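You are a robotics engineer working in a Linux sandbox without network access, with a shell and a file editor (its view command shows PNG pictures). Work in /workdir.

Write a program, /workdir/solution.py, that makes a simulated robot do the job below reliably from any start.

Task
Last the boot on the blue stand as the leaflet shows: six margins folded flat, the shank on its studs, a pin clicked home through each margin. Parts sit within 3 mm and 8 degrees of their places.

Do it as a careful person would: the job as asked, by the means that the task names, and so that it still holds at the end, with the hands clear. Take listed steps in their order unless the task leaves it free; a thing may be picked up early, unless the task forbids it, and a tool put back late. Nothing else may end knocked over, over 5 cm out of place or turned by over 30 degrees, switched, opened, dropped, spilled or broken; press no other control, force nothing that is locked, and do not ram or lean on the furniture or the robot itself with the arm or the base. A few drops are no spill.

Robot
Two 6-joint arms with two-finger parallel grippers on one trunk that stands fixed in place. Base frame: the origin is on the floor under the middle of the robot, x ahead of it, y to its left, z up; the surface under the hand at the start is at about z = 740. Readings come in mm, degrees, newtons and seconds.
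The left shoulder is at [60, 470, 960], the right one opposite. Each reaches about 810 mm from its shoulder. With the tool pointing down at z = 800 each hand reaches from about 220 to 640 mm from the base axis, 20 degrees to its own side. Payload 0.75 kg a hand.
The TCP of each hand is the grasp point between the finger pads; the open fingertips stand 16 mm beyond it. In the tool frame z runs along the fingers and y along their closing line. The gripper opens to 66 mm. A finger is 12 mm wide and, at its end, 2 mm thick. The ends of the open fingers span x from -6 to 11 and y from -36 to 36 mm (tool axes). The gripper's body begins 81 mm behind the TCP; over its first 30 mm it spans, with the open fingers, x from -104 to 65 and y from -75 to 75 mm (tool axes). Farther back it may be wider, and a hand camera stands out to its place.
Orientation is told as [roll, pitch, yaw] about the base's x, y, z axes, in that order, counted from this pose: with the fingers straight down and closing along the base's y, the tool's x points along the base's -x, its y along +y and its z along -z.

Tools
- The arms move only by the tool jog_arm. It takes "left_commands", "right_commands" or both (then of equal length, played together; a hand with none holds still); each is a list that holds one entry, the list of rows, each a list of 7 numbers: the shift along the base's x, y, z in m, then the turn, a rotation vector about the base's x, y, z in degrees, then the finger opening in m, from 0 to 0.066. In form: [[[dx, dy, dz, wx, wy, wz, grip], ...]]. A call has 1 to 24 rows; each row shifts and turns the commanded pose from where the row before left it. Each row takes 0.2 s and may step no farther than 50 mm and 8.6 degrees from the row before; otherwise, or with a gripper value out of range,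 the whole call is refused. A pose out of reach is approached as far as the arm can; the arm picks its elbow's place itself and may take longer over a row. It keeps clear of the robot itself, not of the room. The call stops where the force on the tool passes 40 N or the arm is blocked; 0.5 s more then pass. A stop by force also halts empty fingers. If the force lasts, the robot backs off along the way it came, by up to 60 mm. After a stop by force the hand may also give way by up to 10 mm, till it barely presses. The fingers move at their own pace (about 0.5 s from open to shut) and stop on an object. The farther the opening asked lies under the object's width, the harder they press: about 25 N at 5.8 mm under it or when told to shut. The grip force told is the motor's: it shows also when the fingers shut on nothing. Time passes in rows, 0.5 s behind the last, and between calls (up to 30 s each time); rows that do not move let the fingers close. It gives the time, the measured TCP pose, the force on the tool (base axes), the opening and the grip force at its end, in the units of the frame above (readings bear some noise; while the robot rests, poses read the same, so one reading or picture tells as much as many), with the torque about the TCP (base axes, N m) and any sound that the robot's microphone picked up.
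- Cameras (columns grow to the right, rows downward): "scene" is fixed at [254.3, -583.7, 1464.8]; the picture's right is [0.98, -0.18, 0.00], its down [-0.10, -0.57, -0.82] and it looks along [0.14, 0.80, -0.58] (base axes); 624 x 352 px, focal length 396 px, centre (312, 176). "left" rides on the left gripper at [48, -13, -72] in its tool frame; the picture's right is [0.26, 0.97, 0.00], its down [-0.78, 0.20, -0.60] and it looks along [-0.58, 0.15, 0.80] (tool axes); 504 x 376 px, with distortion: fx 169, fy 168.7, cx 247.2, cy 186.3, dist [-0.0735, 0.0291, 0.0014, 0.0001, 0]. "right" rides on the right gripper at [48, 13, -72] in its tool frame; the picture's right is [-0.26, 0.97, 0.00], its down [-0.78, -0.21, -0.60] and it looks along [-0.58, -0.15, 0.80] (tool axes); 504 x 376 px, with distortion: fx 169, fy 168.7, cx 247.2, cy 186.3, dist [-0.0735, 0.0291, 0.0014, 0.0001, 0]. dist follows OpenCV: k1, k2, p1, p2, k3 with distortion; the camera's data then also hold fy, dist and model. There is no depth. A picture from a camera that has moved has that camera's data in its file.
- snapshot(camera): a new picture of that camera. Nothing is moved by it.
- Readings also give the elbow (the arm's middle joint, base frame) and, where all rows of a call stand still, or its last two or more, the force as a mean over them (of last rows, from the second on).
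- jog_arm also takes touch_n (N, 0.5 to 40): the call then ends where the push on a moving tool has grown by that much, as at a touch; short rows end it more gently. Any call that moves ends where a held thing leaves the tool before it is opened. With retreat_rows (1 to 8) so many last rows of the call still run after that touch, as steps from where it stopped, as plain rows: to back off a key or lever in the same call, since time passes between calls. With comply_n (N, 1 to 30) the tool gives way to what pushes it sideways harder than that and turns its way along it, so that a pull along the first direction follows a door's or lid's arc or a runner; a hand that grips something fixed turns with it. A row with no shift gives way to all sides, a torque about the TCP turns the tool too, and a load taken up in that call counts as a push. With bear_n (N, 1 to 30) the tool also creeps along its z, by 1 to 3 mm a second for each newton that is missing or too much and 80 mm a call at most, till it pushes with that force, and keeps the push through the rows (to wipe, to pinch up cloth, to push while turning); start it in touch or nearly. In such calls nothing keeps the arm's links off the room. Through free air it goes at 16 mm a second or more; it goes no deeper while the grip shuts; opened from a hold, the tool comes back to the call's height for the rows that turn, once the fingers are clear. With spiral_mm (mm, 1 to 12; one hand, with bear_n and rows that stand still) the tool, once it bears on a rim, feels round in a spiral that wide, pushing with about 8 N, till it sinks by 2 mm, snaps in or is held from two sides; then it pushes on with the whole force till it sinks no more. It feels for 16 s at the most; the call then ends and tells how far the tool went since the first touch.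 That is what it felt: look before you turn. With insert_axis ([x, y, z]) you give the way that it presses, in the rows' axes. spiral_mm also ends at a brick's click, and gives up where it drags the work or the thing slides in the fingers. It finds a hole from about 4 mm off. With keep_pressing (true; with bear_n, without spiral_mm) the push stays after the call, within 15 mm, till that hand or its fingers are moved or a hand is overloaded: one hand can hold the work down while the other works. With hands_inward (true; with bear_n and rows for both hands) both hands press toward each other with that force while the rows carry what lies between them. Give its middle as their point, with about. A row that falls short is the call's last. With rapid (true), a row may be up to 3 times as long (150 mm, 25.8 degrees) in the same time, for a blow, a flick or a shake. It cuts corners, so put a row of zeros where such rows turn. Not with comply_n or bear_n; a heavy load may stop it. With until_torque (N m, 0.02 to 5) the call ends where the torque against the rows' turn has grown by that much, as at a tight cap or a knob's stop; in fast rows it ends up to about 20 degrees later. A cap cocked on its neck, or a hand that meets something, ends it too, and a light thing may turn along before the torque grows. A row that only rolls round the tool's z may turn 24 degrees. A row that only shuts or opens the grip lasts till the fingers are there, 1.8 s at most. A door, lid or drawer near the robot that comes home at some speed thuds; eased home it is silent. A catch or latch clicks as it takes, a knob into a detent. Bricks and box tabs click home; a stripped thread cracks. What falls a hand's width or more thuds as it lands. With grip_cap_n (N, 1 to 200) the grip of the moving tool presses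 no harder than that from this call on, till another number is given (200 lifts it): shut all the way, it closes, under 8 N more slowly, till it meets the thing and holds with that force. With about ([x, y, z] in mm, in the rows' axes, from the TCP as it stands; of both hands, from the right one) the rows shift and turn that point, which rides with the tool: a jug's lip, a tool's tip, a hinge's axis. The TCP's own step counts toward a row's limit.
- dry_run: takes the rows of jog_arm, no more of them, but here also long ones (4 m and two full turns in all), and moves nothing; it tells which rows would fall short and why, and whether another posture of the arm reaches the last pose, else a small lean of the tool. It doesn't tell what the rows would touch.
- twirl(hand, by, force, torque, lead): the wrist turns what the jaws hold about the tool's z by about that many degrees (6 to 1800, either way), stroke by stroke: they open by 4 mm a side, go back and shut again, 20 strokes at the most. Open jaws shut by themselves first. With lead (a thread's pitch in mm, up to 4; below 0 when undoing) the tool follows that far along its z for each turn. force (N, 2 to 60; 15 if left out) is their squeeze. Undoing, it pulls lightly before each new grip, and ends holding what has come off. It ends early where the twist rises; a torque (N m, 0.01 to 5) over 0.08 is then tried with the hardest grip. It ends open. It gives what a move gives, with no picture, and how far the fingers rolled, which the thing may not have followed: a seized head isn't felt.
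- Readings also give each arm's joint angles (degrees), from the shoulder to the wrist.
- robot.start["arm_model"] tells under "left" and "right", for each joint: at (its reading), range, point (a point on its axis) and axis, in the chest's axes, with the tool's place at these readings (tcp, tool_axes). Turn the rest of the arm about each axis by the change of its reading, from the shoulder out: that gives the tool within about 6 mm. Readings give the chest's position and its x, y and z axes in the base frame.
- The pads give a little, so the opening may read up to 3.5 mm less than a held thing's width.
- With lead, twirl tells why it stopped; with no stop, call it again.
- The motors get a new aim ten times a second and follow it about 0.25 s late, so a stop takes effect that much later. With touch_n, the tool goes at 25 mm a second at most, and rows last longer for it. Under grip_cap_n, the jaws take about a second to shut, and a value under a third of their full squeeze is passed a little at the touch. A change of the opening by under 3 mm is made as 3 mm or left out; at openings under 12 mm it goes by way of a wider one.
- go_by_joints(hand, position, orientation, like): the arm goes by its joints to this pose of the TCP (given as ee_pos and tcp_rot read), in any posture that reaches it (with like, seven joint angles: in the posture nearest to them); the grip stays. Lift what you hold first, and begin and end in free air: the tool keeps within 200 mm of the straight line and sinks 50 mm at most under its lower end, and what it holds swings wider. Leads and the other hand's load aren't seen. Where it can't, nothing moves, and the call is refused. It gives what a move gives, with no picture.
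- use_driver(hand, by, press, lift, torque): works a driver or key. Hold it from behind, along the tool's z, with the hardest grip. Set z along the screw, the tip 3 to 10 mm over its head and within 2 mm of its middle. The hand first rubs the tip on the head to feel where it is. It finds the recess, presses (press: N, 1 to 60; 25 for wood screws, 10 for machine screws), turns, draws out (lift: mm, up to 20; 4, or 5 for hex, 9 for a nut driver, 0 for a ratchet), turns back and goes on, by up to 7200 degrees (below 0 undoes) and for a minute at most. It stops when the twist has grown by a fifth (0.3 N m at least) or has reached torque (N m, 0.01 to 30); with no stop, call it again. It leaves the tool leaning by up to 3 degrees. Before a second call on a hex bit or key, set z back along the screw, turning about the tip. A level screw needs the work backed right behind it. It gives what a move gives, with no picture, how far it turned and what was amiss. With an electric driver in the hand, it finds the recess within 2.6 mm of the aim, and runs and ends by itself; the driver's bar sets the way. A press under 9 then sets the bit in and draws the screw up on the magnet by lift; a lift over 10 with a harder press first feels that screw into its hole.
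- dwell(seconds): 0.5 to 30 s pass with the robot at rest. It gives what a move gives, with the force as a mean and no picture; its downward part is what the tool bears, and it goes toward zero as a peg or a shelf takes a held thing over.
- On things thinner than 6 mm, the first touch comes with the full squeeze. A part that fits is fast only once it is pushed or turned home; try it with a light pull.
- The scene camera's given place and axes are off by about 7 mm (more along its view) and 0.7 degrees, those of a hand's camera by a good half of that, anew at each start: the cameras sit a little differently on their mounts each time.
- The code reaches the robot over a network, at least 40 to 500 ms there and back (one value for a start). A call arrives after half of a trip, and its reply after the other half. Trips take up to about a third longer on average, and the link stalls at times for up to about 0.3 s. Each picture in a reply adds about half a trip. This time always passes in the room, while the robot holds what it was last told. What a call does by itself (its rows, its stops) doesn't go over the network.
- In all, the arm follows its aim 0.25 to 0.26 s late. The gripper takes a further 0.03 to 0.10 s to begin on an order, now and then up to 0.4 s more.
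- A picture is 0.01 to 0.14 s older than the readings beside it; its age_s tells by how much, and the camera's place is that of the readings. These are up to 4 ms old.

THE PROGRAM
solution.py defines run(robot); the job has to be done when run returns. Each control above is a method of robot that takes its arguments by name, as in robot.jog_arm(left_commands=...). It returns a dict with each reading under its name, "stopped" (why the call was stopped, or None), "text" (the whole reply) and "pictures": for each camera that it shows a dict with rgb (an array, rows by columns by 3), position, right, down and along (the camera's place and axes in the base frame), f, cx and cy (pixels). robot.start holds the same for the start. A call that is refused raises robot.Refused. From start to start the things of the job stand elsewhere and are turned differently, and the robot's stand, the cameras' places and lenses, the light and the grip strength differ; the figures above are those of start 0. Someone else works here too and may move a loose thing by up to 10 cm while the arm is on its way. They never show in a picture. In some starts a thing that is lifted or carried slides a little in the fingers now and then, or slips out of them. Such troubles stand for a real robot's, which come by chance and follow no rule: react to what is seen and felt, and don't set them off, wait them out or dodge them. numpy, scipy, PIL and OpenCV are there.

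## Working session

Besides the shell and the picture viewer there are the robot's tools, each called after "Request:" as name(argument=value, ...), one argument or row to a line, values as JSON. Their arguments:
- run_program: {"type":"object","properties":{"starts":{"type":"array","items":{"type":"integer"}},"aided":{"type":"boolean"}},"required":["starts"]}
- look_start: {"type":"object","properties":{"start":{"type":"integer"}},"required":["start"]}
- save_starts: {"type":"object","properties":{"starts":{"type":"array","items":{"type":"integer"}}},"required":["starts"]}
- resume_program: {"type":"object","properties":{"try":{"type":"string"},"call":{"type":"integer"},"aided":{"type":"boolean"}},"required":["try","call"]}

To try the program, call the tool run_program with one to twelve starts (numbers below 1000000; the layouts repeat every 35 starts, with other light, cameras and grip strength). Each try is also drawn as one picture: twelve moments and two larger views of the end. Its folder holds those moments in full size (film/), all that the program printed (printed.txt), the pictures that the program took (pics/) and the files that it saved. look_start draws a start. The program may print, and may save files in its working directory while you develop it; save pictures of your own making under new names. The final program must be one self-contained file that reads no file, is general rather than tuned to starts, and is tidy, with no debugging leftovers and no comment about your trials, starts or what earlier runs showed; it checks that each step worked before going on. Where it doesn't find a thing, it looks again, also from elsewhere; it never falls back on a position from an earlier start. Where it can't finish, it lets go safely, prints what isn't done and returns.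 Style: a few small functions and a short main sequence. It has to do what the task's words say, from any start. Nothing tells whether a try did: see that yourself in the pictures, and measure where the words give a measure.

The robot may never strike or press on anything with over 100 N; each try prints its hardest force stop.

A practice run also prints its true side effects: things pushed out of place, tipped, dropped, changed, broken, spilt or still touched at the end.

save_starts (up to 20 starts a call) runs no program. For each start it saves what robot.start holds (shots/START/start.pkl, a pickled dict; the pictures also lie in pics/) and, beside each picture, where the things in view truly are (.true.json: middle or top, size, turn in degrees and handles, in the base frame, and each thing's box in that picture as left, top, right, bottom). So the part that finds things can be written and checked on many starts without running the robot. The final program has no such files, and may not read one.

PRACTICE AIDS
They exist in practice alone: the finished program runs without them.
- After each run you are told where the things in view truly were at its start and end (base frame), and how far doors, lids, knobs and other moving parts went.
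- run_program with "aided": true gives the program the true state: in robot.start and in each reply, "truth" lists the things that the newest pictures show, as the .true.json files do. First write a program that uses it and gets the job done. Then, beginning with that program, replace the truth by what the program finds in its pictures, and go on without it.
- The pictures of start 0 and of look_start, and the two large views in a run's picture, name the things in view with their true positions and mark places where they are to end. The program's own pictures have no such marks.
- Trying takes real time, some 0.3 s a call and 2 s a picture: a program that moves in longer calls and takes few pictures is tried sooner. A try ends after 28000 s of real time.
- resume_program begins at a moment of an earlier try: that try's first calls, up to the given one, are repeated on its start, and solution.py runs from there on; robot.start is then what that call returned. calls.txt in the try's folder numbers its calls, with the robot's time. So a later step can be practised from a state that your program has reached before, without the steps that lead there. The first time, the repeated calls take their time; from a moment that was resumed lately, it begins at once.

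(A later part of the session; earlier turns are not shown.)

```bash
cd /workdir; for s in 72 88 87 19; do echo == $s; grep -v '^ *$' runs/032_start$s/printed.txt | cut -c1-330 | grep -v best_shank; done
```

```text
== 72
[57 127s] calibrate [-0.29  0.18 -0.51  1.32 -1.5   3.45 -3.99  3.1   3.23  0.89 -0.    0.15  0.32  1.36 -0.94] [-0.04 -0.05 -0.15  0.86 -1.16 -0.69 -6.41  2.18  3.97  0.38  0.08 -0.02  5.44  1.62 -1.11] boot [471.1 177.1 916. ] y0 e0
[57 127s] survey v26 shank [482.6 -86.5 762. ] y-87 e0 pins [[547.0, -46.0, 747.0], [411.0, 48.0, 749.0], [534.0, -195.0, 746.0], [450.0, -202.0, 746.0], [560.0, 87.0, 747.0], [300.0, 3.0, 745.0]]
[57 127s] stranded [array([559.86,  87.34, 747.15])]
[57 127s] cheapest cost 13.2 (the right camera gets no view)
[60 139s] cheapest cost 17.3 (the right camera gets no view)
[62 143s] locate_pin v28 [559.8  87.3 746. ] y-145 e0 shaft [0.0, 0.0, 0.17, 0.12] TRUE [547.0, 81.0, 746.0] y-146.0 t90
[67 157s] locate_shank v30 [483.1 -85.9 761. ] y-86 e0 TRUE [475.0, -90.0, 762.0] y-87.0 t0
[67 157s] plan the shank cannot serve as a rake 0.0 h-86 t-42 [ 487. -138.  767.] ()
[70 167s] spot_shank v31 by [1.5 0.5 0. ]
[83 184s] take right h-86 t-42 w11.9 held [33.2 -0.  40.1] a-137 TRUE [475.0, -90.0, 762.0] y-87.0 t0
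[83 184s] plan the rake does not reach the pin 8.2 h75 t68 [554.  64. 833.] (array([-21.68, -80.92,  -0.  ]),)
[90 202s]   touch right [739.9, 740.1]
[93 210s] stroke ended [543.   23.3 739.9] q [  33.2   51.1   79.2  104.3   39.5 -127.1]
[97 213s] v32 {('g pin', (560.0, 49.0, 746.0), 123.0, 90), ('block', (430.0, -93.0, 750.0), -87.0, 0), ('g pin', (539.0, -56.0, 746.0), -90.0, 90), ('shank', (530.0, 5.0, 805.0), -105.0, 113)} est [538.    7.4 804.6] y-106 e70
[103 225s]   touch right [739.1, 738.5, 738.6]
[106 234s] stroke ended [541.8  23.8 739.5] q [  33.2   51.1   79.5  105.    39.6 -127.7]
[110 237s] v33 {('g pin', (539.0, -56.0, 746.0), -90.0, 90), ('shank', (529.0, 7.0, 807.0), -105.0, 116), ('block', (430.0, -93.0, 750.0), -87.0, 0), ('g pin', (561.0, 48.0, 746.0), 125.0, 90)} est [536.8   7.4 805.4] y-105 e70
[115 248s]   touch right [738.1, 736.8, 736.8]
[118 257s] stroke ended [542.8  23.3 738. ] q [  33.2   51.3   79.2  104.8   39.5 -127.2]
[122 260s] v34 {('shank', (532.0, 7.0, 805.0), -105.0, 117), ('block', (430.0, -93.0, 750.0), -87.0, 0), ('g pin', (539.0, -56.0, 746.0), -90.0, 90), ('shank', (531.0, 7.0, 805.0), -105.0, 117), ('g pin', (561.0, 48.0, 746.0), 125.0, 90)} est [538.9   6.6 803.6] y-104 e70
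[161 343s] survey v47 shank [484.5 -84.4 762. ] y-87 e0 pins [[411.0, 47.0, 749.0], [533.0, -195.0, 747.0], [547.0, -46.0, 747.0], [450.0, -203.0, 746.0], [575.0, 56.0, 746.0], [300.0, 4.0, 745.0]]
rake_in, attempt 1: a pin still lies out of reach
[194 414s] survey v60 shank [484.5 -84.4 762. ] y-87 e0 pins [[533.0, -194.0, 747.0], [450.0, -202.0, 745.0], [410.0, 48.0, 750.0], [547.0, -46.0, 748.0], [574.0, 57.0, 746.0], [299.0, 4.0, 745.0]]
[194 414s] cheapest cost 12.2 (the right camera gets no view)
[196 422s] cheapest cost 16.3 (the right camera gets no view)
[198 427s] locate_pin v62 [573.8  56.2 745.8] y-144 e0 shaft [0.0, 0.0, 0.49, 0.17] TRUE [561.0, 48.0, 746.0] y125.0 t90
[203 441s] locate_shank v64 [485.  -83.8 761. ] y-86 e0 TRUE [476.0, -88.0, 762.0] y-86.0 t0
[203 441s] plan the shank cannot serve as a rake 0.0 h-86 t-42 [ 489. -136.  767.] ()
[206 451s] spot_shank v65 by [1. 0. 0.]
[214 463s] take right h-86 t-42 w11.9 held [35.5  0.  39.5] a-138 TRUE [476.0, -88.0, 762.0] y-86.0 t0
[214 463s] plan the rake does not reach the pin 3.7 h70 t64 [571.  48. 837.] (array([-25.26, -69.4 ,  -0.  ]),)
[221 480s]   touch right [740.4, 740.4]
[224 488s] stroke ended [556.2   8.8 742.2] q [  33.7   48.9   79.1  100.5   32.5 -120.6]
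[228 491s] v66 {('shank', (542.0, -8.0, 810.0), -111.0, 107), ('block', (430.0, -93.0, 750.0), -87.0, 0), ('g pin', (539.0, -56.0, 746.0), -90.0, 90), ('g pin', (534.0, 0.0, 746.0), 79.0, 90), ('shank', (542.0, -7.0, 810.0), -111.0, 107)} est [550.3  -3.9 809.5] y-112 e74
[232 500s]   touch right [740.0, 739.7]
[235 508s] stroke ended [558.1  10.2 742.3] q [  33.6   49.3   78.6  100.8   32.7 -120.6]
[239 511s] v67 {('shank', (544.0, -4.0, 809.0), -109.0, 109), ('block', (430.0, -93.0, 750.0), -87.0, 0), ('g pin', (539.0, -56.0, 746.0), -90.0, 90), ('shank', (544.0, -4.0, 810.0), -109.0, 109), ('g pin', (534.0, 0.0, 746.0), 79.0, 90)} est [552.2  -1.7 809. ] y-109 e74
[246 524s]   touch right [739.3, 738.7, 738.7]
[249 532s] stroke ended [555.4  11.9 742.6] q [  33.9   49.1   78.8  100.6   32.7 -120.5]
[253 535s] v68 {('block', (430.0, -93.0, 750.0), -87.0, 0), ('shank', (543.0, 0.0, 813.0), -110.0, 110), ('shank', (542.0, 0.0, 813.0), -110.0, 110), ('g pin', (539.0, -56.0, 746.0), -90.0, 90), ('g pin', (534.0, 0.0, 746.0), 79.0, 90)} est [550.4   1.8 812.2] y-111 e74
[292 618s] survey v81 shank [484.4 -82.4 762. ] y-87 e0 pins [[533.0, -194.0, 747.0], [410.0, 48.0, 749.0], [450.0, -202.0, 746.0], [548.0, -46.0, 748.0], [548.0, 2.0, 747.0], [300.0, 4.0, 746.0]]
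[297 634s] DONE
[297 634s] END real 478 s, cpu 36 s, 82 pictures
== 88
[57 115s] calibrate [-2.35  0.54 -0.36  6.21 -3.71  1.4  -1.99  1.25  0.    0.06 -0.09 -0.01 -2.24 -0.21  1.64] [-0.18 -0.1  -0.18 -0.93  0.3  -0.47 -0.51  0.82  0.52  0.32 -0.47 -0.38  1.67  4.17 -1.32] boot [471.4 175.8 916. ] y-0 e0
[57 115s] survey v26 shank [496.9 -69.7 762. ] y-93 e0 pins [[571.0, -184.0, 747.0], [340.0, -56.0, 747.0], [501.0, -173.0, 747.0], [573.0, 85.0, 748.0], [350.0, 63.0, 746.0], [312.0, 43.0, 746.0]]
[57 115s] stranded [array([572.8 ,  84.83, 747.51])]
[57 115s] cheapest cost 13.4 (the right camera gets no view)
[60 125s] cheapest cost 17.5 (the right camera gets no view)
[63 135s] locate_pin v28 [572.5  85.1 747.9] y-82 e0 shaft [0.0, 0.03, 0.13, 0.13] TRUE [567.0, 80.0, 746.0] y-76.0 t90
[70 156s] locate_shank v30 [498.4 -69.7 762. ] y-90 e0 TRUE [493.0, -70.0, 762.0] y-90.0 t0
[70 156s] plan the shank cannot serve as a rake 0.0 h-90 t-42 [ 498. -122.  768.] ()
[73 164s] spot_shank v31 by [-0.5 -0.   0. ]
[81 174s] take right h-90 t-42 w12.2 held [32.9 -0.  39.5] a-138 TRUE [493.0, -70.0, 762.0] y-90.0 t0
[81 174s] plan the rake does not reach the pin 8.1 h70 t68 [567.  69. 832.] (array([-32.81, -90.16,  -0.  ]),)
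[90 192s]   touch right [741.5, 741.5]
[93 201s] stroke ended [547.8  17.6 743.2] q [  33.4   49.5   82.4  111.6   36.6 -131.6]
[97 203s] v32 {('shank', (538.0, 0.0, 809.0), -110.0, 114), ('g pin', (540.0, 54.0, 746.0), -171.0, 90), ('block', (448.0, -70.0, 750.0), -90.0, 0)} est [543.4  -0.7 809.3] y-110 e70
[106 216s]   touch right [738.7, 738.4]
[109 225s] stroke ended [547.   17.1 741.6] q [  33.5   49.5   82.7  112.3   36.6 -132.2]
[113 227s] v33 {('shank', (535.0, 4.0, 810.0), -110.0, 118), ('g pin', (540.0, 54.0, 746.0), -171.0, 90), ('block', (448.0, -70.0, 750.0), -90.0, 0)} est [540.    1.2 809.2] y-109 e70
[120 239s]   touch right [742.5, 737.4, 736.7, 736.6]
[123 248s] stroke ended [545.3  20.1 739.3] q [  33.8   49.9   82.6  113.    36.6 -132.8]
[127 250s] v34 {('g pin', (535.0, 52.0, 746.0), -176.0, 90), ('shank', (533.0, 8.0, 807.0), -110.0, 120), ('shank', (534.0, 8.0, 806.0), -110.0, 120), ('block', (448.0, -70.0, 750.0), -90.0, 0)} est [538.    4.7 805.3] y-109 e70
[167 324s] survey v47 shank [498.9 -68.9 762. ] y-87 e0 pins [[571.0, -184.0, 746.0], [501.0, -173.0, 747.0], [340.0, -56.0, 747.0], [541.0, 58.0, 747.0], [349.0, 64.0, 746.0], [311.0, 43.0, 746.0]]
rake_in, attempt 1: a pin still lies out of reach
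[200 387s] survey v60 shank [498.9 -69.8 762. ] y-93 e0 pins [[501.0, -173.0, 747.0], [571.0, -185.0, 746.0], [542.0, 59.0, 746.0], [339.0, -56.0, 748.0], [311.0, 43.0, 746.0], [349.0, 63.0, 747.0]]
[202 396s] cheapest cost 13.0 (the right camera gets no view)
[205 407s] locate_pin v62 [540.8  58.6 747.2] y-86 e0 shaft [0.0, 0.0, 0.0, 0.54] TRUE [535.0, 52.0, 746.0] y-176.0 t90
[212 428s] locate_shank v64 [499.9 -69.3 762. ] y-90 e0 TRUE [494.0, -70.0, 762.0] y-90.0 t0
[212 428s] plan the shank cannot serve as a rake 0.0 h-90 t-42 [ 500. -121.  768.] ()
[215 437s] spot_shank v65 by [-0.5 -0.   0. ]
[226 449s] take right h-90 t-42 w12.2 held [34.   0.  39.5] a-138 TRUE [494.0, -70.0, 762.0] y-90.0 t0
[226 449s] plan the rake does not reach the pin 3.4 h80 t64 [535.  49. 836.] (array([ -0., -59.,  -0.]),)
[235 466s]   touch right [740.1, 740.1]
[237 472s] stroke ended [539.4  23.  741.9] q [  32.2   52.6   72.    88.5   41.9 -113.7]
[241 474s] v66 {('shank', (529.0, 10.0, 809.0), -97.0, 110), ('g pin', (528.0, 8.0, 746.0), 179.0, 90), ('block', (448.0, -70.0, 750.0), -90.0, 0)} est [535.1   9.1 809.3] y-97 e74
[249 486s]   touch right [740.0, 739.1, 739.1]
[251 491s] stroke ended [539.7  23.8 740.4] q [  32.2   53.    71.7   88.9   42.3 -114.4]
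[255 494s] v67 {('block', (448.0, -70.0, 750.0), -90.0, 0), ('g pin', (528.0, 8.0, 746.0), 179.0, 90), ('shank', (532.0, 12.0, 809.0), -101.0, 113)} est [537.1   9.8 809.4] y-102 e73
[264 505s]   touch right [737.9, 737.9]
[266 511s] stroke ended [540.   23.6 740.2] q [  32.4   52.8   71.9   88.8   41.5 -113.9]
[270 513s] v68 {('shank', (533.0, 13.0, 809.0), -100.0, 113), ('g pin', (528.0, 8.0, 746.0), 179.0, 90), ('block', (448.0, -70.0, 750.0), -90.0, 0)} est [538.1  10.4 808.8] y-100 e74
[313 589s] survey v81 shank [499.  -70.9 762. ] y-87 e0 pins [[501.0, -173.0, 747.0], [572.0, -185.0, 745.0], [534.0, 14.0, 747.0], [339.0, -56.0, 748.0], [311.0, 43.0, 746.0], [349.0, 63.0, 746.0]]
[318 603s] DONE
[318 603s] END real 479 s, cpu 36 s, 82 pictures
== 87
[57 131s] calibrate [ 0.53  0.27 -0.39 -1.31  0.98  0.75 -7.7  -0.75 10.06 -0.23  0.11  0.14 -0.69  2.1   0.29] [ 0.82 -0.31  0.14 -2.12  0.63 -0.33  1.2  -3.28 -0.82 -0.09  0.    0.02  1.92  0.86 -2.64] boot [511.3 225.8 916. ] y0 e0
[57 131s] survey v26 shank [540.2 -18.9 762. ] y-87 e0 pins [[590.0, 63.0, 747.0], [494.0, -172.0, 747.0], [473.0, -122.0, 745.0], [508.0, -64.0, 752.0], [491.0, 12.0, 769.0], [354.0, 187.0, 746.0]]
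[57 131s] stranded [array([589.91,  63.13, 746.51])]
[57 131s] cheapest cost 12.7 (the right camera gets no view)
[59 141s] cheapest cost 16.6 (the right camera gets no view)
[61 146s] locate_pin v28 [588.3  60.8 747.7] y-169 e0 shaft [0.0, 0.0, 0.34, 0.32] TRUE [583.0, 60.0, 746.0] y-174.0 t90
[67 166s] locate_shank v30 [542.2 -18.9 761. ] y-89 e0 TRUE [543.0, -20.0, 762.0] y-90.0 t0
[67 166s] plan the shank cannot serve as a rake 1.5 h-89 t-42 [543. -71. 767.] ()
[70 175s] spot_shank v31 by [-0.5 -0.   0. ]
[84 193s] take right h-89 t-42 w12.3 held [35.5 -0.  40. ] a-138 TRUE [543.0, -20.0, 762.0] y-90.0 t0
[84 193s] cheapest cost 14.0 (the rake does not reach the pin)
[84 193s] plan the rake does not reach the pin 14.0 h65 t68 [569.  48. 835.] (array([   9.06, -103.6 ,   -0.  ]),)
[94 216s]   touch right [740.3, 740.2]
[97 226s] stroke ended [594.6 -19.7 737.7] q [  29.2   51.3   78.5  109.5   35.3 -128.3]
[101 229s] v32 {('g pin', (509.0, -59.0, 752.0), 174.0, 91), ('shank', (588.0, -32.0, 801.0), -112.0, 119), ('g pin', (580.0, 20.0, 746.0), 18.0, 90), ('block', (498.0, -20.0, 750.0), -90.0, 0)} est [586.2 -35.1 799.2] y-112 e70
[108 244s]   touch right [739.3, 736.7, 734.4, 734.3]
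[111 254s] stroke ended [593.4 -18.6 731.2] q [  29.4   52.1   78.4  110.4   35.  -129. ]
[115 257s] v33 {('g pin', (509.0, -59.0, 752.0), 174.0, 91), ('shank', (589.0, -29.0, 798.0), -114.0, 125), ('g pin', (580.0, 20.0, 746.0), 18.0, 90), ('block', (498.0, -20.0, 750.0), -90.0, 0)} est [585.6 -35.1 793.8] y-114 e70
[124 275s]   touch right [744.9, 737.6, 734.4, 731.8, 729.2, 728.6]
[127 285s] stroke ended [592.3 -18.2 729.4] q [  29.4   52.3   78.2  110.    35.4 -128.9]
[131 288s] v34 {('g pin', (509.0, -59.0, 752.0), 174.0, 91), ('shank', (587.0, -26.0, 803.0), -113.0, 129), ('g pin', (580.0, 20.0, 746.0), 18.0, 90), ('block', (498.0, -20.0, 750.0), -90.0, 0)} est [582.1 -34.5 797.6] y-111 e71
[172 379s] survey v47 shank [540.3 -20.9 762. ] y-87 e0 pins [[495.0, -172.0, 747.0], [581.0, 16.0, 747.0], [473.0, -122.0, 745.0], [508.0, -64.0, 753.0], [491.0, 12.0, 770.0], [354.0, 187.0, 746.0]]
[177 395s] DONE
[177 395s] END real 302 s, cpu 21 s, 48 pictures
== 19
[57 113s] calibrate [ 0.14  0.13  0.16  0.44  1.08  1.96  1.    1.99 -4.43  0.71 -0.08  0.02  0.02 -0.56  1.21] [ 0.39 -0.04  0.15 -0.78 -0.09 -2.61 -4.18  1.62  7.73  0.11  0.28  0.05 -0.34  0.62 -0.53] boot [509.5 226.1 916. ] y0 e0
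[57 113s] survey v26 shank [542.7  -4.1 762. ] y-81 e0 pins [[448.0, -126.0, 746.0], [642.0, 70.0, 747.0], [508.0, 18.0, 753.0], [356.0, 7.0, 746.0], [377.0, -34.0, 746.0], [348.0, 211.0, 747.0]]
[57 113s] stranded [array([641.51,  69.61, 746.62])]
[57 113s] cheapest cost 15.9 (the right camera gets no view)
[59 124s] cheapest cost 18.4 (the right camera gets no view)
[61 129s] cheapest cost 18.7 (the right camera gets no view)
[64 139s] locate_pin v29 [642.   68.5 747.4] y94 e0 shaft [0.04, 0.06, 0.01, 0.01, 0.04, 0.1, 0.0, 0.0, 0.01, 0.0] TRUE [644.0, 73.0, 746.0] y100.0 t90
[71 160s] locate_shank v31 [545.2  -3.8 761. ] y-83 e0 TRUE [547.0, -5.0, 762.0] y-83.0 t0
[71 160s] plan the shank cannot serve as a rake 8.3 h-83 t-42 [551. -55. 767.] ()
[74 168s] spot_shank v32 by [-0.5 -0.5  0. ]
[80 176s] take right h-83 t-42 w12.0 held [33.7 -0.  39.2] a-138 TRUE [547.0, -5.0, 762.0] y-83.0 t0
[80 176s] cheapest cost 35.9 (the rake does not reach the pin)
[80 176s] plan the rake does not reach the pin 35.9 h55 t72 [623.  42. 830.] (array([-53.92, -77.  ,  -0.  ]),)
[86 193s]   touch right [740.5, 740.4]
[89 202s] stroke ended [593.4   1.6 740.5] q [  34.8   51.2   82.9  139.6   30.8 -150.3]
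[93 204s] v33 {('shank', (583.0, -16.0, 805.0), -124.0, 116), ('g pin', (512.0, 22.0, 752.0), -1.0, 90), ('g pin', (617.0, 65.0, 746.0), 173.0, 90), ('block', (502.0, -10.0, 750.0), -83.0, 0)} est [580.6 -14.9 804.8] y-123 e68
[98 215s]   touch right [739.6, 738.0, 737.8]
[101 223s] stroke ended [594.8   4.5 739.1] q [  34.9   51.9   82.2  140.2   31.2 -151. ]
[105 226s] v34 {('g pin', (612.0, 64.0, 746.0), 165.0, 90), ('shank', (586.0, -12.0, 806.0), -126.0, 120), ('g pin', (512.0, 22.0, 752.0), -1.0, 90), ('block', (502.0, -10.0, 750.0), -83.0, 0)} est [583.2 -12.  804.9] y-124 e66
[144 305s] survey v47 shank [542.4  -2.1 762. ] y-81 e0 pins [[448.0, -126.0, 746.0], [607.0, 61.0, 747.0], [355.0, 6.0, 746.0], [376.0, -35.0, 747.0], [509.0, 19.0, 754.0], [348.0, 211.0, 747.0]]
rake_in, attempt 1: a pin still lies out of reach
[176 373s] survey v60 shank [544.6  -3.8 762. ] y-81 e0 pins [[509.0, 18.0, 754.0], [448.0, -126.0, 746.0], [376.0, -34.0, 747.0], [348.0, 212.0, 747.0], [355.0, 7.0, 747.0], [607.0, 60.0, 747.0]]
[176 373s] cheapest cost 13.5 (the right camera gets no view)
[178 380s] cheapest cost 15.6 (the right camera gets no view)
[180 386s] cheapest cost 18.1 (the right camera gets no view)
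[183 395s] cheapest cost 22.1 (the right camera gets no view)
[186 404s] locate_pin v64 [608.2  59.7 746.7] y75 e0 shaft [0.0, 0.0, 0.05, 0.0, 0.0, 0.0, 0.09, 0.05, 0.0, 0.01, 0.05, 0.0, 0.01, 0.0, 0.17, 0.0, 0.1, 0.0] TRUE [612.0, 64.0, 746.0] y165.0 t90
[192 424s] locate_shank v66 [545.   -2.7 761. ] y-83 e0 TRUE [547.0, -4.0, 762.0] y-83.0 t0
[192 424s] plan the shank cannot serve as a rake 8.5 h-83 t-42 [551. -54. 767.] ()
[195 432s] spot_shank v67 by [-1.  0.  0.]
[206 445s] take right h-83 t-42 w12.0 held [33.8 -0.  39.5] a-138 TRUE [547.0, -4.0, 762.0] y-83.0 t0
[206 445s] cheapest cost 16.2 (the rake does not reach the pin)
[206 445s] plan the rake does not reach the pin 16.2 h65 t68 [593.  47. 833.] (array([  -9.06, -103.6 ,   -0.  ]),)
[213 462s]   touch right [740.2, 740.0]
[216 471s] stroke ended [599.6 -20.1 741.9] q [  28.9   52.1   76.5  107.5   34.9 -126.2]
[220 474s] v68 {('g pin', (511.0, 22.0, 752.0), 0.0, 90), ('shank', (594.0, -37.0, 809.0), -115.0, 112), ('block', (502.0, -10.0, 750.0), -83.0, 0), ('g pin', (585.0, -1.0, 746.0), -158.0, 90)} est [592.5 -35.4 808.4] y-114 e70
[227 486s]   touch right [742.1, 738.7, 738.6]
[230 496s] stroke ended [600.8 -20.8 739.9] q [  28.7   52.5   76.4  107.8   35.2 -127.1]
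[234 498s] v69 {('g pin', (511.0, 22.0, 752.0), 0.0, 90), ('shank', (594.0, -36.0, 807.0), -116.0, 116), ('block', (502.0, -10.0, 750.0), -83.0, 0), ('g pin', (585.0, -1.0, 746.0), -158.0, 90)} est [591.3 -36.6 805.9] y-115 e70
[238 508s]   touch right [736.7, 736.6]
[241 517s] stroke ended [599.6 -20.7 738.5] q [  28.7   52.6   76.5  108.    35.5 -127.2]
[245 520s] v70 {('g pin', (511.0, 22.0, 752.0), 0.0, 90), ('shank', (593.0, -36.0, 805.0), -115.0, 118), ('block', (502.0, -10.0, 750.0), -83.0, 0), ('g pin', (585.0, -1.0, 746.0), -158.0, 90)} est [590.1 -37.4 803.5] y-114 e70
[288 602s] survey v83 shank [544.6  -3.8 762. ] y-81 e0 pins [[509.0, 18.0, 753.0], [448.0, -126.0, 746.0], [376.0, -34.0, 747.0], [585.0, -5.0, 746.0], [348.0, 212.0, 747.0], [355.0, 7.0, 747.0]]
[293 617s] DONE
[293 617s] END real 476 s, cpu 36 s, 84 pictures
```

```bash
cd /workdir && grep -v '^ *$' runs/030_start93/printed.txt | cut -c1-260 | grep -v 'best_shank\|touch' | sed -n 1,140p
```

```text
[57 115s] calibrate [-0.15 -0.4  -0.24  1.52  1.29  1.53 -0.89 -3.55  0.29 -0.02  0.06  0.16 -0.34 -2.29 -4.91] [ 0.42 -0.33  0.35 -0.76 -1.15  1.   -7.26  2.33  5.42 -0.14 -0.19 -0.13  0.04  2.55 -1.93] boot [511.1 225.8 916. ] y1 e0
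[57 115s] survey v26 shank [542.4 -16.8 762. ] y-87 e0 pins [[418.0, -105.0, 744.0], [519.0, -107.0, 744.0], [383.0, 16.0, 745.0], [508.0, 6.0, 753.0], [388.0, 127.0, 746.0], [341.0, -112.0, 742.0]]
[94 178s] fold_side v27 [74.1, -0.0, 76.6, 74.5, 0.0, -0.0]
[130 232s] fold_side v28 [-0.0, -0.0, -0.0, -0.0, -0.0, 0.0]
[137 252s] locate_shank v30 [544.9 -16.3 761. ] y-89 e0 TRUE [543.0, -20.0, 762.0] y-90.0 t0
[137 252s] cheapest cost 17.8 (no hand gets a grip on the shank)
[140 260s] spot_shank v31 by [-0.5 -0.5  0. ]
[157 277s] take right h76 t40 w11.8 held [ 3.  -0.  15.6] a-40 TRUE [543.0, -20.0, 762.0] y-90.0 t0
[165 294s] lay_down right h19 t41 [366.   59.5 742. ] y-160 e0
[173 319s] locate_shank v33 [368.7  59.4 738. ] y-160 e0 TRUE [366.0, 57.0, 742.0] y-161.0 t0
[173 319s] cheapest cost 79.2 (no hand gets a grip on the shank)
[175 323s] spot_shank v34 by [ 0.5 -0.   0. ]
[188 338s] take left h20 t40 w11.6 held [ 4.1  0.  16.9] a-41 TRUE [366.0, 57.0, 742.0] y-161.0 t0
[191 349s]   TROUBLE in spot_shank the shank is not where it was
set_shank, attempt 1: the shank is not where it was
[204 371s] lay_down left h-80 t40 [394.5 303.9 742. ] y100 e0
[233 429s] survey v48 shank [394.5 303.9 742. ] y-81 e0 pins [[509.0, 6.0, 755.0], [518.0, -106.0, 746.0], [417.0, -104.0, 746.0], [381.0, 15.0, 746.0], [387.0, 126.0, 747.0], [343.0, -197.0, 744.0]]
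[240 455s] locate_shank v50 [395.4 304.1 740. ] y-79 e0 TRUE [395.0, 302.0, 742.0] y101.0 t0
[240 455s] cheapest cost 23.6 (no hand gets a grip on the shank)
[243 467s] spot_shank v51 by [ 0.5 -1.   0. ]
[253 479s] take left h-79 t30 w11.8 held [ 5.1 -0.  15.5] a150 TRUE [395.0, 302.0, 742.0] y101.0 t0
[255 484s] spot_shank v52 by [-0.5  0.5 -0. ]
[260 490s] shank_sinks True 0.4 at [-0.1  0.5]
[274 512s] press_on 10:0.1
[280 525s] studs_show v53 True
[285 538s] locate_pin v57 [ 340.7 -197.6  745.3] y157 e0 shaft [0.16, 0.34, 0.01, 0.01] TRUE [334.0, -198.0, 746.0] y67.0 t90
[289 550s] spot_pin v58 by [ 0.  -0.3  0. ] 
[298 562s] take right h157 t15 w10.4 held [ 5.3  0.  10.5] a165 TRUE [334.0, -198.0, 746.0] y67.0 t90
[307 583s] lay_down right h-80 t15 [364.  -82.4 746. ] y-80 e0
[315 607s] locate_pin v60 [365.4 -82.8 741.5] y-80 e0 shaft [0.02, 0.06, 0.3, 0.14] TRUE [363.0, -91.0, 746.0] y-171.0 t90
[315 607s] cheapest cost 23.3 (no hand gets a grip on the pin)
[318 616s] spot_pin v61 by [-0.5  0.   0. ] 
[329 629s] take left h100 t-35 w10.6 held [-1.9  0.   9.7] a36 TRUE [363.0, -91.0, 746.0] y-171.0 t90
[333 642s] spot_pin v62 by [-1.  1.  0.] at [542.1 174.2 956.7] TRUE [543.0, 171.0, 956.0] y-36.0 t2
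[348 660s] pin_sinks True h-90 t55 from [-0.4  0.7] to [0.8 0.9] 6:7.6 9:4.8 12:3.9 15:2.6 18:2.5 21:2.4 24:2.3 27:2.3
[365 684s] TEXT ['heard: snap']
[367 686s] press_on 10:-3.2
[372 700s] locate_pin v64 [383.5  15.3 743.1] y2 e0 shaft [0.42, 0.15, 0.02, 0.03] TRUE [387.0, 13.0, 746.0] y1.0 t90
[375 710s] spot_pin v65 by [-0.2 -0.   0. ] 
[388 725s] take left h157 t-35 w10.4 held [ 2.3 -0.  11.4] a35 TRUE [387.0, 13.0, 746.0] y1.0 t90
[391 734s] spot_pin v66 by [-0.   0.5 -0. ] at [537.  225.7 956.4] TRUE [539.0, 223.0, 957.0] y85.0 t2
[401 746s] TEXT ['heard: snap']
[402 747s] pin_sinks True h-89 t55 from [0.6 0.7] to [0.5 1.1] 6:5.3 9:3.6 12:-0.7 12:-0.8
[411 769s] locate_pin v68 [388.6 126.3 744.2] y16 e0 shaft [0.3, 0.08, 0.02, 0.02] TRUE [392.0, 126.0, 746.0] y16.0 t90
[414 779s] spot_pin v69 by [-0.3  0.3  0. ] 
[424 791s] take left h-164 t-35 w10.6 held [ 0.8 -0.  10.4] a36 TRUE [392.0, 126.0, 746.0] y16.0 t90
[427 799s] spot_pin v70 by [ 1.   0.8 -0. ] at [533.9 277.1 952.7] TRUE [535.0, 275.0, 953.0] y82.0 t3
[436 810s] pin_sinks False h-90 t55 from [-1.7  1. ] to [-1.3  1.5] 6:8.5 9:8.3 12:8.2
[445 820s] pin_sinks False h-89 t54 from [ 1.3 -1.7] to [ 1.8 -0.6] 6:8.6 9:7.5 12:7.5
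[455 831s] pin_sinks False h-89 t56 from [-2.1 -1.7] to [-1.3 -1.4] 6:8.7 9:8.3 12:8.2
[469 846s] TEXT ['heard: snap']
[470 847s] pin_sinks True h-90 t55 from [0.2 0.4] to [0.6 0.6] 6:5.6 9:3.7 12:1.2 15:-0.8 15:-0.9
[479 868s] locate_pin v72 [ 417.7 -105.4  746.5] y-161 e0 shaft [0.01, 0.0, 0.3, 0.25] TRUE [411.0, -110.0, 746.0] y-161.0 t90
[482 877s] spot_pin v73 by [ 0.5 -0.7  0. ] 
[492 889s] take right h19 t15 w10.4 held [ 2.5 -0.  11.3] a-15 TRUE [411.0, -110.0, 746.0] y-161.0 t90
[499 902s] lay_down right h81 t16 [362.8  -8.8 746. ] y-100 e0
[505 920s] locate_pin v75 [363.7  -8.5 742.5] y-100 e0 shaft [0.0, 0.0, 0.22, 0.17] TRUE [360.0, -16.0, 746.0] y169.0 t90
[508 926s] spot_pin v76 by [-0.  -0.2  0. ] 
[516 937s] take left h80 t-35 w10.4 held [ 2.8  0.  11.6] a35 TRUE [360.0, -16.0, 746.0] y169.0 t90
[519 948s] spot_pin v77 by [-0.   0.2  0. ] at [483.8 172.3 954.6] TRUE [485.0, 170.0, 955.0] y89.0 t2
[530 963s] pin_sinks True h-91 t53 from [0.3 0.3] to [1.  1.6] 6:5.7 9:1.8 12:0.0 15:-1.0 18:-2.1 21:-3.8 24:-4.0 27:-4.1
[548 988s] TEXT ['heard: snap']
[550 990s] press_on 10:-4.0 13:-5.3
[557 1010s] locate_pin v79 [509.4   6.6 753. ] y98 e0 shaft [0.31, 0.41, 0.0, 0.0] TRUE [506.0, 9.0, 752.0] y10.0 t90
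[557 1010s] cheapest cost 20.0 (no hand gets a grip on the pin)
[562 1024s] spot_pin v80 by [0.5 4.5 0. ] 
[570 1034s] take NOT HELD left h-2 t45
[578 1058s] locate_pin v82 [507.    7.4 753.2] y98 e0 shaft [0.36, 0.36, 0.0, 0.0] TRUE [504.0, 9.0, 752.0] y10.0 t90
[578 1058s] cheapest cost 22.7 (no hand gets a grip on the pin)
[583 1075s] spot_pin v83 by [-0.2  0.   0. ] 
[596 1089s] take NOT HELD left h178 t-35
[604 1114s] locate_pin v85 [505.    8.5 752.8] y98 e0 shaft [0.3, 0.39, 0.0, 0.0] TRUE [502.0, 11.0, 752.0] y11.0 t90
[604 1114s] cheapest cost 27.1 (no hand gets a grip on the pin)
[609 1129s] spot_pin v86 by [-0.5 -1.2  0. ] 
[621 1143s] take left h-2 t25 w30.4 held [ 1.3 -7.4 10.1] a-24 TRUE [502.0, 11.0, 752.0] y11.0 t90
[629 1163s] lay_down left h-80 t24 [395.7 303.9 746. ] y20 e0
[634 1178s] locate_pin v88 [399.8 302.  745.2] y18 e0 shaft [0.29, 0.11, 0.01, 0.0] TRUE [405.0, 301.0, 746.0] y-73.0 t90
[637 1188s] spot_pin v89 by [-0.3 -0.3  0. ] 
[648 1202s] take left h-162 t-35 w10.4 held [ 1.8 -0.  11.2] a35 TRUE [405.0, 301.0, 746.0] y-73.0 t90
[651 1209s] spot_pin v90 by [0.  0.2 0. ] at [491.9 226.5 953.8] TRUE [494.0, 224.0, 954.0] y28.0 t2
[664 1225s] pin_sinks True h-90 t55 from [-0.8 -0.3] to [-0.9 -3. ] 6:7.0 9:6.3 12:6.1 15:5.9 18:3.7 21:2.0 24:-2.7 27:-2.9
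[688 1259s] TEXT ['heard: thud', 'stopped in row 3 (left hand): the force on the tool passed its limit at 40 N (the readings are from after the stop); the commanded pose is now the measured one']
[690 1261s] press_on 10:-25.8 13:-25.8 16:-25.9 19:-25.9 22:-26.0 25:-25.3
[690 1261s]   TROUBLE in set_pin a pin has not clicked
set_pin, attempt 1: a pin has not clicked
[711 1301s] cheapest cost 12.9 (the left camera gets no view)
[723 1322s] survey v103 shank [394.5 303.9 742. ] y-81 e0 pins [[518.0, -107.0, 746.0], [421.0, 291.0, 746.0]]
[730 1347s] locate_pin v105 [420.  291.1 745.3] y30 e0 shaft [0.29, 0.0, 0.01, 0.02] TRUE [425.0, 292.0, 746.0] y119.0 t90
[733 1356s] spot_pin v106 by [0. 0. 0.] 
[745 1370s] take left h-150 t-35 w10.6 held [ 6.2 -0.  14.1] a35 TRUE [425.0, 292.0, 746.0] y119.0 t90
[748 1378s] spot_pin v107 by [0.5 0.2 0. ] at [488.3 224.4 953. ] TRUE [490.0, 222.0, 954.0] y-168.0 t2
[760 1391s] TEXT ['heard: snap']
[761 1393s] pin_sinks True h-89 t55 from [ 0.5 -0. ] to [0.5 0.5] 6:6.5 9:3.8 12:3.0 15:2.4 18:-1.4 18:-1.5
[771 1416s] locate_pin v109 [ 517.9 -106.9  745.8] y15 e0 shaft [0.22, 0.18, 0.01, 0.04] TRUE [522.0, -109.0, 746.0] y15.0 t90
[773 1418s] spot_pin v110 by [0.2 0.3 0. ] 
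[784 1432s] take right h15 t25 w10.4 held [ 0.7  0.  13. ] a155 TRUE [522.0, -109.0, 746.0] y15.0 t90
[791 1445s] lay_down right h40 t24 [396.4  59.4 746. ] y40 e0
[799 1468s] locate_pin v112 [399.6  57.  743.7] y40 e0 shaft [0.31, 0.08, 0.02, 0.0] TRUE [402.0, 58.0, 746.0] y-50.0 t90
[802 1476s] spot_pin v113 by [-0.3  0.   0. ] 
[815 1491s] take left h-152 t-35 w10.6 held [ 3.7  0.  12.5] a36 TRUE [402.0, 58.0, 746.0] y-50.0 t90
[818 1499s] spot_pin v114 by [4.  1.2 0. ] at [493.4 275.6 951.2] TRUE [494.0, 279.0, 953.0] y-55.0 t2
[827 1509s] pin_sinks False h-90 t55 from [-1.2  0.2] to [-1.5 -0.1] 6:9.4 9:9.3 12:9.2
[837 1520s] pin_sinks False h-89 t56 from [ 0.8 -0.8] to [ 1.  -1.3] 6:9.3 9:9.3 12:9.3
[848 1532s] pin_sinks False h-90 t55 from [0.2 1.2] to [0.3 0.2] 6:9.1 9:9.0 12:8.9
[860 1545s] pin_sinks False h-90 t54 from [-0.1  2.9] to [0.1 1.7] 6:9.0 9:8.9 12:8.5
[863 1548s] spot_pin v115 by [-1.   1.3 -0. ] at [491.  279.4 940.3] TRUE [492.0, 283.0, 942.0] y-56.0 t5
[872 1558s] pin_sinks False h-89 t56 from [-0.4 -1.3] to [-0.  -3.1] 6:9.3 9:9.0 12:8.8
[882 1569s] pin_sinks False h-91 t55 from [-0.9  4.8] to [-1.1  2.9] 6:8.3 9:8.2 12:7.9
[900 1590s] pin_sinks True h-92 t55 from [0.2 3.6] to [-6.9 -1. ] 6:7.8 9:7.1 12:6.9 15:5.8 18:3.9 21:-9.8 24:-9.9 27:-10.0
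[921 1619s] TEXT ['heard: thud']
[922 1621s] TEXT ['heard: thud']
[924 1623s] TEXT ['stopped in row 2 (left hand): the force on the tool passed its limit at 40 N (the readings are from after the stop); the commanded pose is now the measured one']
[926 1625s] press_on 10:-13.2 13:-13.4 16:-13.3 19:-24.4 22:-24.6 25:-24.7 28:-23.7
[926 1625s]   TROUBLE in set_pin a pin has not clicked
set_pin, attempt 1: a pin has not clicked
[959 1688s] survey v128 shank [394.5 303.9 742. ] y-81 e0 pins []
[959 1688s]   TROUBLE in set_pin no more pins are to be seen
set_pin, attempt 2: no more pins are to be seen
[991 1750s] survey v141 shank [394.5 303.9 742. ] y-81 e0 pins []
[991 1750s]   TROUBLE in set_pin no more pins are to be seen
set_pin, attempt 3: no more pins are to be seen
[1012 1791s] cheapest cost 13.4 (the left camera gets no view)
[1024 1813s] survey v154 shank [394.5 303.9 742. ] y-81 e0 pins []
[1024 1813s]   TROUBLE in set_pin no more pins are to be seen
set_pin, attempt 4: no more pins are to be seen
[1056 1874s] survey v167 shank [394.5 303.9 742. ] y-81 e0 pins []
[1056 1874s]   TROUBLE in set_pin no more pins are to be seen
set_pin, attempt 5: no more pins are to be seen
[1088 1938s] survey v180 shank [394.5 303.9 742. ] y-81 e0 pins []
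[1088 1938s]   TROUBLE in set_pin no more pins are to be seen
set_pin, attempt 6: no more pins are to be seen
[1109 1978s] cheapest cost 14.5 (the left camera gets no view)
[1121 1999s] survey v193 shank [394.5 303.9 742. ] y-81 e0 pins []
[1121 1999s]   TROUBLE in set_pin no more pins are to be seen
set_pin, attempt 7: no more pins are to be seen
[1153 2062s] survey v206 shank [394.5 303.9 742. ] y-81 e0 pins []
[1153 2062s]   TROUBLE in set_pin no more pins are to be seen
set_pin, attempt 8: no more pins are to be seen
Stopped, as no more pins are to be seen. Not done: 1 pins.
[1158 2074s] NOT DONE
```

```bash
cd /workdir && ls runs | tail -60 | tr '\n' ' '; cat dev/sum.sh; cat dev/ed.py; grep -h 'pin_sinks' runs/030_*/printed.txt | cut -c1-200 | grep True | head -70
```

```text
013_start0 014_start35 014_start36 014_start37 014_start38 015_start35 015_start38 016_start35 017_start38 017_start45 017_start56 018_start35 018_start38 018_start45 018_start56 019_start19 020_start39 020_start52 020_start60 020_start67 021_start36 021_start49 021_start62 021_start87 022_start42 022_start47 022_start63 022_start64 023_start64 024_start64 025_start64 026_start64 027_start64 028_start72 028_start75 028_start76 028_start78 028_start79 028_start81 028_start83 028_start85 028_start86 028_start99 030_start100 030_start101 030_start103 030_start104 030_start79 030_start83 030_start88 030_start90 030_start92 030_start93 030_start94 030_start96 031_start19 032_start19 032_start72 032_start87 032_start88 #!/bin/sh
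# compact digest of tries
for r in /workdir/runs/$1*; do echo "== $r"; grep '^\[' $r/printed.txt | grep 'TROUBLE\|TEXT\|cost\|_sinks False\|shank_sinks\|DONE\|END\|NOT\|press_on\|miss' | grep -v 'heard: snap' | sed 's/ (the readings are.*//; s/, approached as far as the arm can//' | cut -c1-150; done
def sub(f,a,b):
    f='/workdir/src/'+f; s=open(f).read(); assert s.count(a)==1,(f,a,s.count(a)); open(f,'w').write(s.replace(a,b))
def func(f,name,new):
    "replace a top-level function"
    import re
    f='/workdir/src/'+f; s=open(f).read(); m=re.search(r'^def %s\(.*?(?=\n\n\n|\Z)'%name,s,re.S|re.M); assert m,name
    open(f,'w').write(s[:m.start()]+new.strip('\n')+s[m.end():]+('\n\n\n' if m.end()==len(s) else ''))
[293 485s] pin_sinks True h-90 t55 from [-0.4  0.2] to [-0.3 -0. ] 6:5.6 9:4.0 12:-0.0 12:-1.1
[357 594s] pin_sinks True h-89 t54 from [ 0.2 -0.2] to [0.1 0.1] 6:7.0 9:4.6 12:3.8 15:3.4 18:2.6 21:-1.0 21:-1.0
[396 659s] pin_sinks True h-90 t55 from [ 0.5 -0.1] to [0.2 0.9] 6:7.5 9:4.9 12:4.0 15:3.6 18:2.7 21:0.7 24:-1.5 21:-1.8
[497 847s] pin_sinks True h-90 t55 from [ 0.4 -1.1] to [ 0.2 -0.4] 6:9.0 9:5.4 12:4.5 15:2.6 18:0.2 18:0.1
[556 965s] pin_sinks True h-90 t53 from [ 0.4 -0.3] to [ 0.4 -0.3] 6:5.4 9:4.0 12:1.5 15:-0.8 15:-0.8
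[632 1115s] pin_sinks True h-89 t55 from [0.4 0.9] to [0.2 1. ] 6:5.7 9:3.6 12:-0.4 12:-0.5
[213 368s] pin_sinks True h-88 t56 from [0.2 0.5] to [-0.2  0.9] 6:7.5 9:4.9 12:3.8 15:0.9 15:-0.3
[276 481s] pin_sinks True h-90 t55 from [-0.2  0.2] to [0.1 0.2] 6:7.1 9:4.7 12:0.2 12:-0.4
[345 611s] pin_sinks True h-91 t55 from [ 0.4 -0.8] to [0.1 0.1] 6:8.3 9:4.9 12:2.8 15:-0.4 15:-0.4
[417 740s] pin_sinks True h-91 t55 from [ 0.4 -0.6] to [ 0.6 -0. ] 6:7.6 9:5.3 12:4.9 15:4.4 18:3.6 21:3.3 24:0.3 21:0.3
[539 979s] pin_sinks True h-90 t56 from [ 0.  -0.2] to [0.  0.6] 6:7.8 9:5.7 12:5.2 15:4.3 18:4.0 21:3.4 24:-0.0 21:-0.6
[608 1108s] pin_sinks True h-89 t55 from [0.4 0.4] to [-0.1  0.6] 6:8.0 9:5.4 12:4.4 15:3.9 18:0.3 18:-0.2
[266 445s] pin_sinks True h-90 t55 from [-0.2  0.6] to [-0.5  0.7] 6:6.2 9:4.6 12:4.1 15:-0.1 15:-0.2
[329 566s] pin_sinks True h-90 t55 from [-0.1  0.5] to [-0.   0.6] 6:5.9 9:4.0 12:-0.6 12:-0.6
[393 685s] pin_sinks True h-90 t52 from [0.4 0.3] to [0.1 0.9] 6:7.4 9:5.2 12:3.6 15:-0.1 15:-0.3
[466 808s] pin_sinks True h-90 t55 from [0.  0.4] to [-0.4  0.5] 6:6.0 9:4.8 12:3.9 15:3.6 18:-0.3 18:-0.3
[531 927s] pin_sinks True h-90 t54 from [0.2 0.3] to [0.3 0.6] 6:7.3 9:4.7 12:4.3 15:3.6 18:0.1 18:0.1
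[599 1053s] pin_sinks True h-89 t55 from [0.5 0. ] to [0.2 0.9] 6:7.3 9:3.4 12:1.2 15:0.8 18:0.5 21:-3.5 21:-4.6
[331 688s] pin_sinks True h-91 t55 from [0.1 1. ] to [0. 1.] 6:6.9 9:4.6 12:3.4 15:-0.9 15:-1.0
[406 842s] pin_sinks True h-89 t55 from [-0.1  0.6] to [-0.1  0.7] 6:6.0 9:4.6 12:3.7 15:3.4 18:-0.8 18:-0.8
[475 988s] pin_sinks True h-89 t55 from [-1.7  0.4] to [-0.4  1.5] 6:7.1 9:5.4 12:4.0 15:3.3 18:3.0 21:-0.7 21:-0.7
[543 1132s] pin_sinks True h-90 t54 from [0.1 0.1] to [-0.   0.6] 6:4.9 9:3.9 12:0.3 12:-0.5
[611 1268s] pin_sinks True h-90 t54 from [0.6 0.5] to [-0.   0.9] 6:5.4 9:4.6 12:3.7 15:3.2 18:-0.2 18:-0.2
[711 1450s] pin_sinks True h-90 t54 from [-0.3 -1.3] to [ 0.1 -0.3] 6:8.3 9:5.2 12:4.7 15:4.1 18:3.5 21:-0.4 21:-0.4
[240 546s] pin_sinks True h-90 t54 from [-0.2 -0.5] to [-0.1 -0.2] 6:7.3 9:4.8 12:4.2 15:3.7 18:3.1 21:-0.6 21:-1.0
[274 627s] pin_sinks True h-90 t54 from [-0.2  1.1] to [-0.   1.4] 6:6.0 9:4.5 12:3.8 15:3.1 18:-0.6 18:-0.7
[307 708s] pin_sinks True h-90 t56 from [-0.2  0.7] to [-0.3  1.1] 6:7.1 9:4.6 12:3.4 15:0.4 15:-1.0
[365 841s] pin_sinks True h-90 t55 from [0.1 0.7] to [-0.2  1.2] 6:5.5 9:4.0 12:3.1 15:0.4 15:-1.1
[488 1119s] pin_sinks True h-90 t55 from [ 1.8 -0. ] to [-0.2  0.4] 6:8.0 9:4.5 12:3.1 15:2.4 18:-1.1 18:-1.3
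[558 1284s] pin_sinks True h-89 t55 from [-0.2  0.3] to [-0.1  0.6] 6:7.8 9:5.3 12:4.0 15:3.1 18:-0.7 18:-0.9
[246 478s] pin_sinks True h-90 t55 from [-0.2  0. ] to [-0.2  0.4] 6:5.9 9:3.8 12:0.1 12:-0.9
[280 549s] pin_sinks True h-90 t56 from [-0.  -0.7] to [-0.  -0.5] 6:5.8 9:4.3 12:3.8 15:-0.1 15:-0.4
[347 690s] pin_sinks True h-89 t55 from [ 0.4 -0.1] to [0.1 0.1] 6:7.7 9:5.6 12:4.5 15:4.1 18:0.9 18:0.9
[420 853s] pin_sinks True h-90 t54 from [-0.1  0.5] to [0.1 0.7] 6:6.1 9:4.5 12:3.9 15:3.3 18:-0.3 18:-0.4
[487 993s] pin_sinks True h-90 t56 from [0.1 0.3] to [-0.2  0.7] 6:7.3 9:5.4 12:4.5 15:3.8 18:3.4 21:-0.5 21:-0.5
[527 1069s] pin_sinks True h-89 t54 from [0.4 0. ] to [-0.2  0.9] 6:8.6 9:7.2 12:5.5 15:5.0 18:4.1 21:3.8 24:-0.0 21:-0.1
[263 459s] pin_sinks True h-89 t55 from [ 0.1 -0.2] to [0.5 0.1] 6:7.0 9:4.9 12:3.9 15:3.5 18:2.8 21:-0.8 21:-0.9
[333 593s] pin_sinks True h-91 t55 from [-1.3 -0.3] to [0.2 0.2] 6:5.7 9:3.7 12:-0.4 12:-0.9
[394 702s] pin_sinks True h-90 t55 from [-0.7 -0.3] to [0.2 0.4] 6:6.2 9:3.6 12:3.1 15:2.4 18:-1.3 18:-1.3
[456 823s] pin_sinks True h-89 t54 from [0.3 0.2] to [0.4 0.6] 6:5.5 9:4.1 12:1.8 15:-0.6 15:-0.6
[523 947s] pin_sinks True h-90 t55 from [1.  0.2] to [0.7 0.3] 6:5.5 9:3.3 12:-0.8 12:-0.8
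[280 595s] pin_sinks True h-89 t55 from [-0.4  0.1] to [-0.3  0.4] 6:6.6 9:5.1 12:4.2 15:3.7 18:-0.3 18:-0.3
[343 730s] pin_sinks True h-90 t55 from [ 0.4 -0. ] to [-0.4  0.7] 6:6.8 9:4.8 12:4.2 15:3.8 18:2.9 21:1.1 24:-0.8 21:-0.8
[412 886s] pin_sinks True h-89 t54 from [0.2 0.5] to [-0.3  1. ] 6:7.0 9:4.5 12:3.6 15:-0.5 15:-0.7
[452 971s] pin_sinks True h-90 t54 from [0.4 0.4] to [0.2 0.7] 6:6.1 9:4.3 12:3.4 15:-0.2 15:-0.3
[517 1120s] pin_sinks True h-91 t54 from [ 0.4 -0.2] to [0.  0.1] 6:7.1 9:3.9 12:3.4 15:3.3 18:-0.5 18:-0.5
[589 1274s] pin_sinks True h-89 t55 from [1.9 0.2] to [-0.2  0.3] 6:8.0 9:5.3 12:4.6 15:4.1 18:2.1 21:-0.3 21:-0.3
[214 393s] pin_sinks True h-90 t54 from [ 0.1 -0. ] to [0.1 0.3] 6:7.7 9:5.1 12:3.8 15:3.0 18:-0.3 18:-0.4
[282 537s] pin_sinks True h-91 t54 from [-0.1  0.3] to [0.1 0.4] 6:7.2 9:4.9 12:4.1 15:3.6 18:3.2 21:2.9 24:-0.9 21:-1.0
[351 670s] pin_sinks True h-90 t56 from [-0.6  0.5] to [-0.3  0.5] 6:7.2 9:5.0 12:3.2 15:-0.2 15:-0.3
[423 799s] pin_sinks True h-90 t56 from [0.1 0.3] to [0.7 0.3] 6:7.6 9:5.3 12:4.2 15:3.7 18:1.9 21:-0.9 21:-1.0
[523 1016s] pin_sinks True h-91 t53 from [0.1 0.6] to [-0.2  1.1] 6:7.8 9:5.0 12:1.0 12:-0.0
[561 1084s] pin_sinks True h-90 t55 from [-1.2 -0.2] to [0.1 1.5] 6:8.1 9:8.0 12:4.1 15:-1.6 15:-2.4
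[348 660s] pin_sinks True h-90 t55 from [-0.4  0.7] to [0.8 0.9] 6:7.6 9:4.8 12:3.9 15:2.6 18:2.5 21:2.4 24:2.3 27:2.3
[402 747s] pin_sinks True h-89 t55 from [0.6 0.7] to [0.5 1.1] 6:5.3 9:3.6 12:-0.7 12:-0.8
[470 847s] pin_sinks True h-90 t55 from [0.2 0.4] to [0.6 0.6] 6:5.6 9:3.7 12:1.2 15:-0.8 15:-0.9
[530 963s] pin_sinks True h-91 t53 from [0.3 0.3] to [1.  1.6] 6:5.7 9:1.8 12:0.0 15:-1.0 18:-2.1 21:-3.8 24:-4.0 27:-4.1
[664 1225s] pin_sinks True h-90 t55 from [-0.8 -0.3] to [-0.9 -3. ] 6:7.0 9:6.3 12:6.1 15:5.9 18:3.7 21:2.0 24:-2.7 27:-2.9
[761 1393s] pin_sinks True h-89 t55 from [ 0.5 -0. ] to [0.5 0.5] 6:6.5 9:3.8 12:3.0 15:2.4 18:-1.4 18:-1.5
[900 1590s] pin_sinks True h-92 t55 from [0.2 3.6] to [-6.9 -1. ] 6:7.8 9:7.1 12:6.9 15:5.8 18:3.9 21:-9.8 24:-9.9 27:-10.0
[428 924s] pin_sinks True h-90 t54 from [ 0.5 -0.4] to [0.3 0.3] 6:7.5 9:5.2 12:3.9 15:3.2 18:1.4 21:-1.0 21:-1.1
[466 1000s] pin_sinks True h-89 t55 from [-0.2  0.5] to [-0.2  1. ] 6:6.6 9:4.7 12:3.6 15:3.2 18:0.4 21:-1.2 21:-1.3
[526 1121s] pin_sinks True h-90 t54 from [-0.6 -0.8] to [-0.2 -0.2] 6:7.5 9:4.7 12:3.7 15:2.7 18:-1.0 18:-1.1
[598 1268s] pin_sinks True h-90 t54 from [0.8 0.1] to [0.1 1. ] 6:6.5 9:3.4 12:2.5 15:-1.6 15:-1.8
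[664 1408s] pin_sinks True h-90 t55 from [-0.2 -0.3] to [-0.2 -0.3] 6:6.5 9:4.1 12:2.1 15:-1.6 15:-1.7
[734 1569s] pin_sinks True h-90 t54 from [ 0.8 -0.6] to [-0.3  0.3] 6:7.4 9:4.8 12:3.7 15:2.9 18:-0.8 18:-0.9
[237 436s] pin_sinks True h-89 t55 from [-0.1  0.1] to [-0.2  0.7] 6:7.2 9:4.5 12:3.2 15:-0.7 15:-0.8
[295 550s] pin_sinks True h-89 t55 from [-0.3  0.4] to [-0.5  0.7] 6:7.1 9:4.9 12:3.5 15:2.8 18:-0.9 18:-1.0
[328 611s] pin_sinks True h-90 t55 from [0.  0.7] to [-0.3  0.8] 6:7.1 9:4.7 12:3.5 15:2.8 18:-1.0 18:-1.1
[361 671s] pin_sinks True h-90 t54 from [-0.  -0.1] to [-0.2  0.2] 6:7.7 9:5.4 12:4.1 15:0.7 15:-0.2
```

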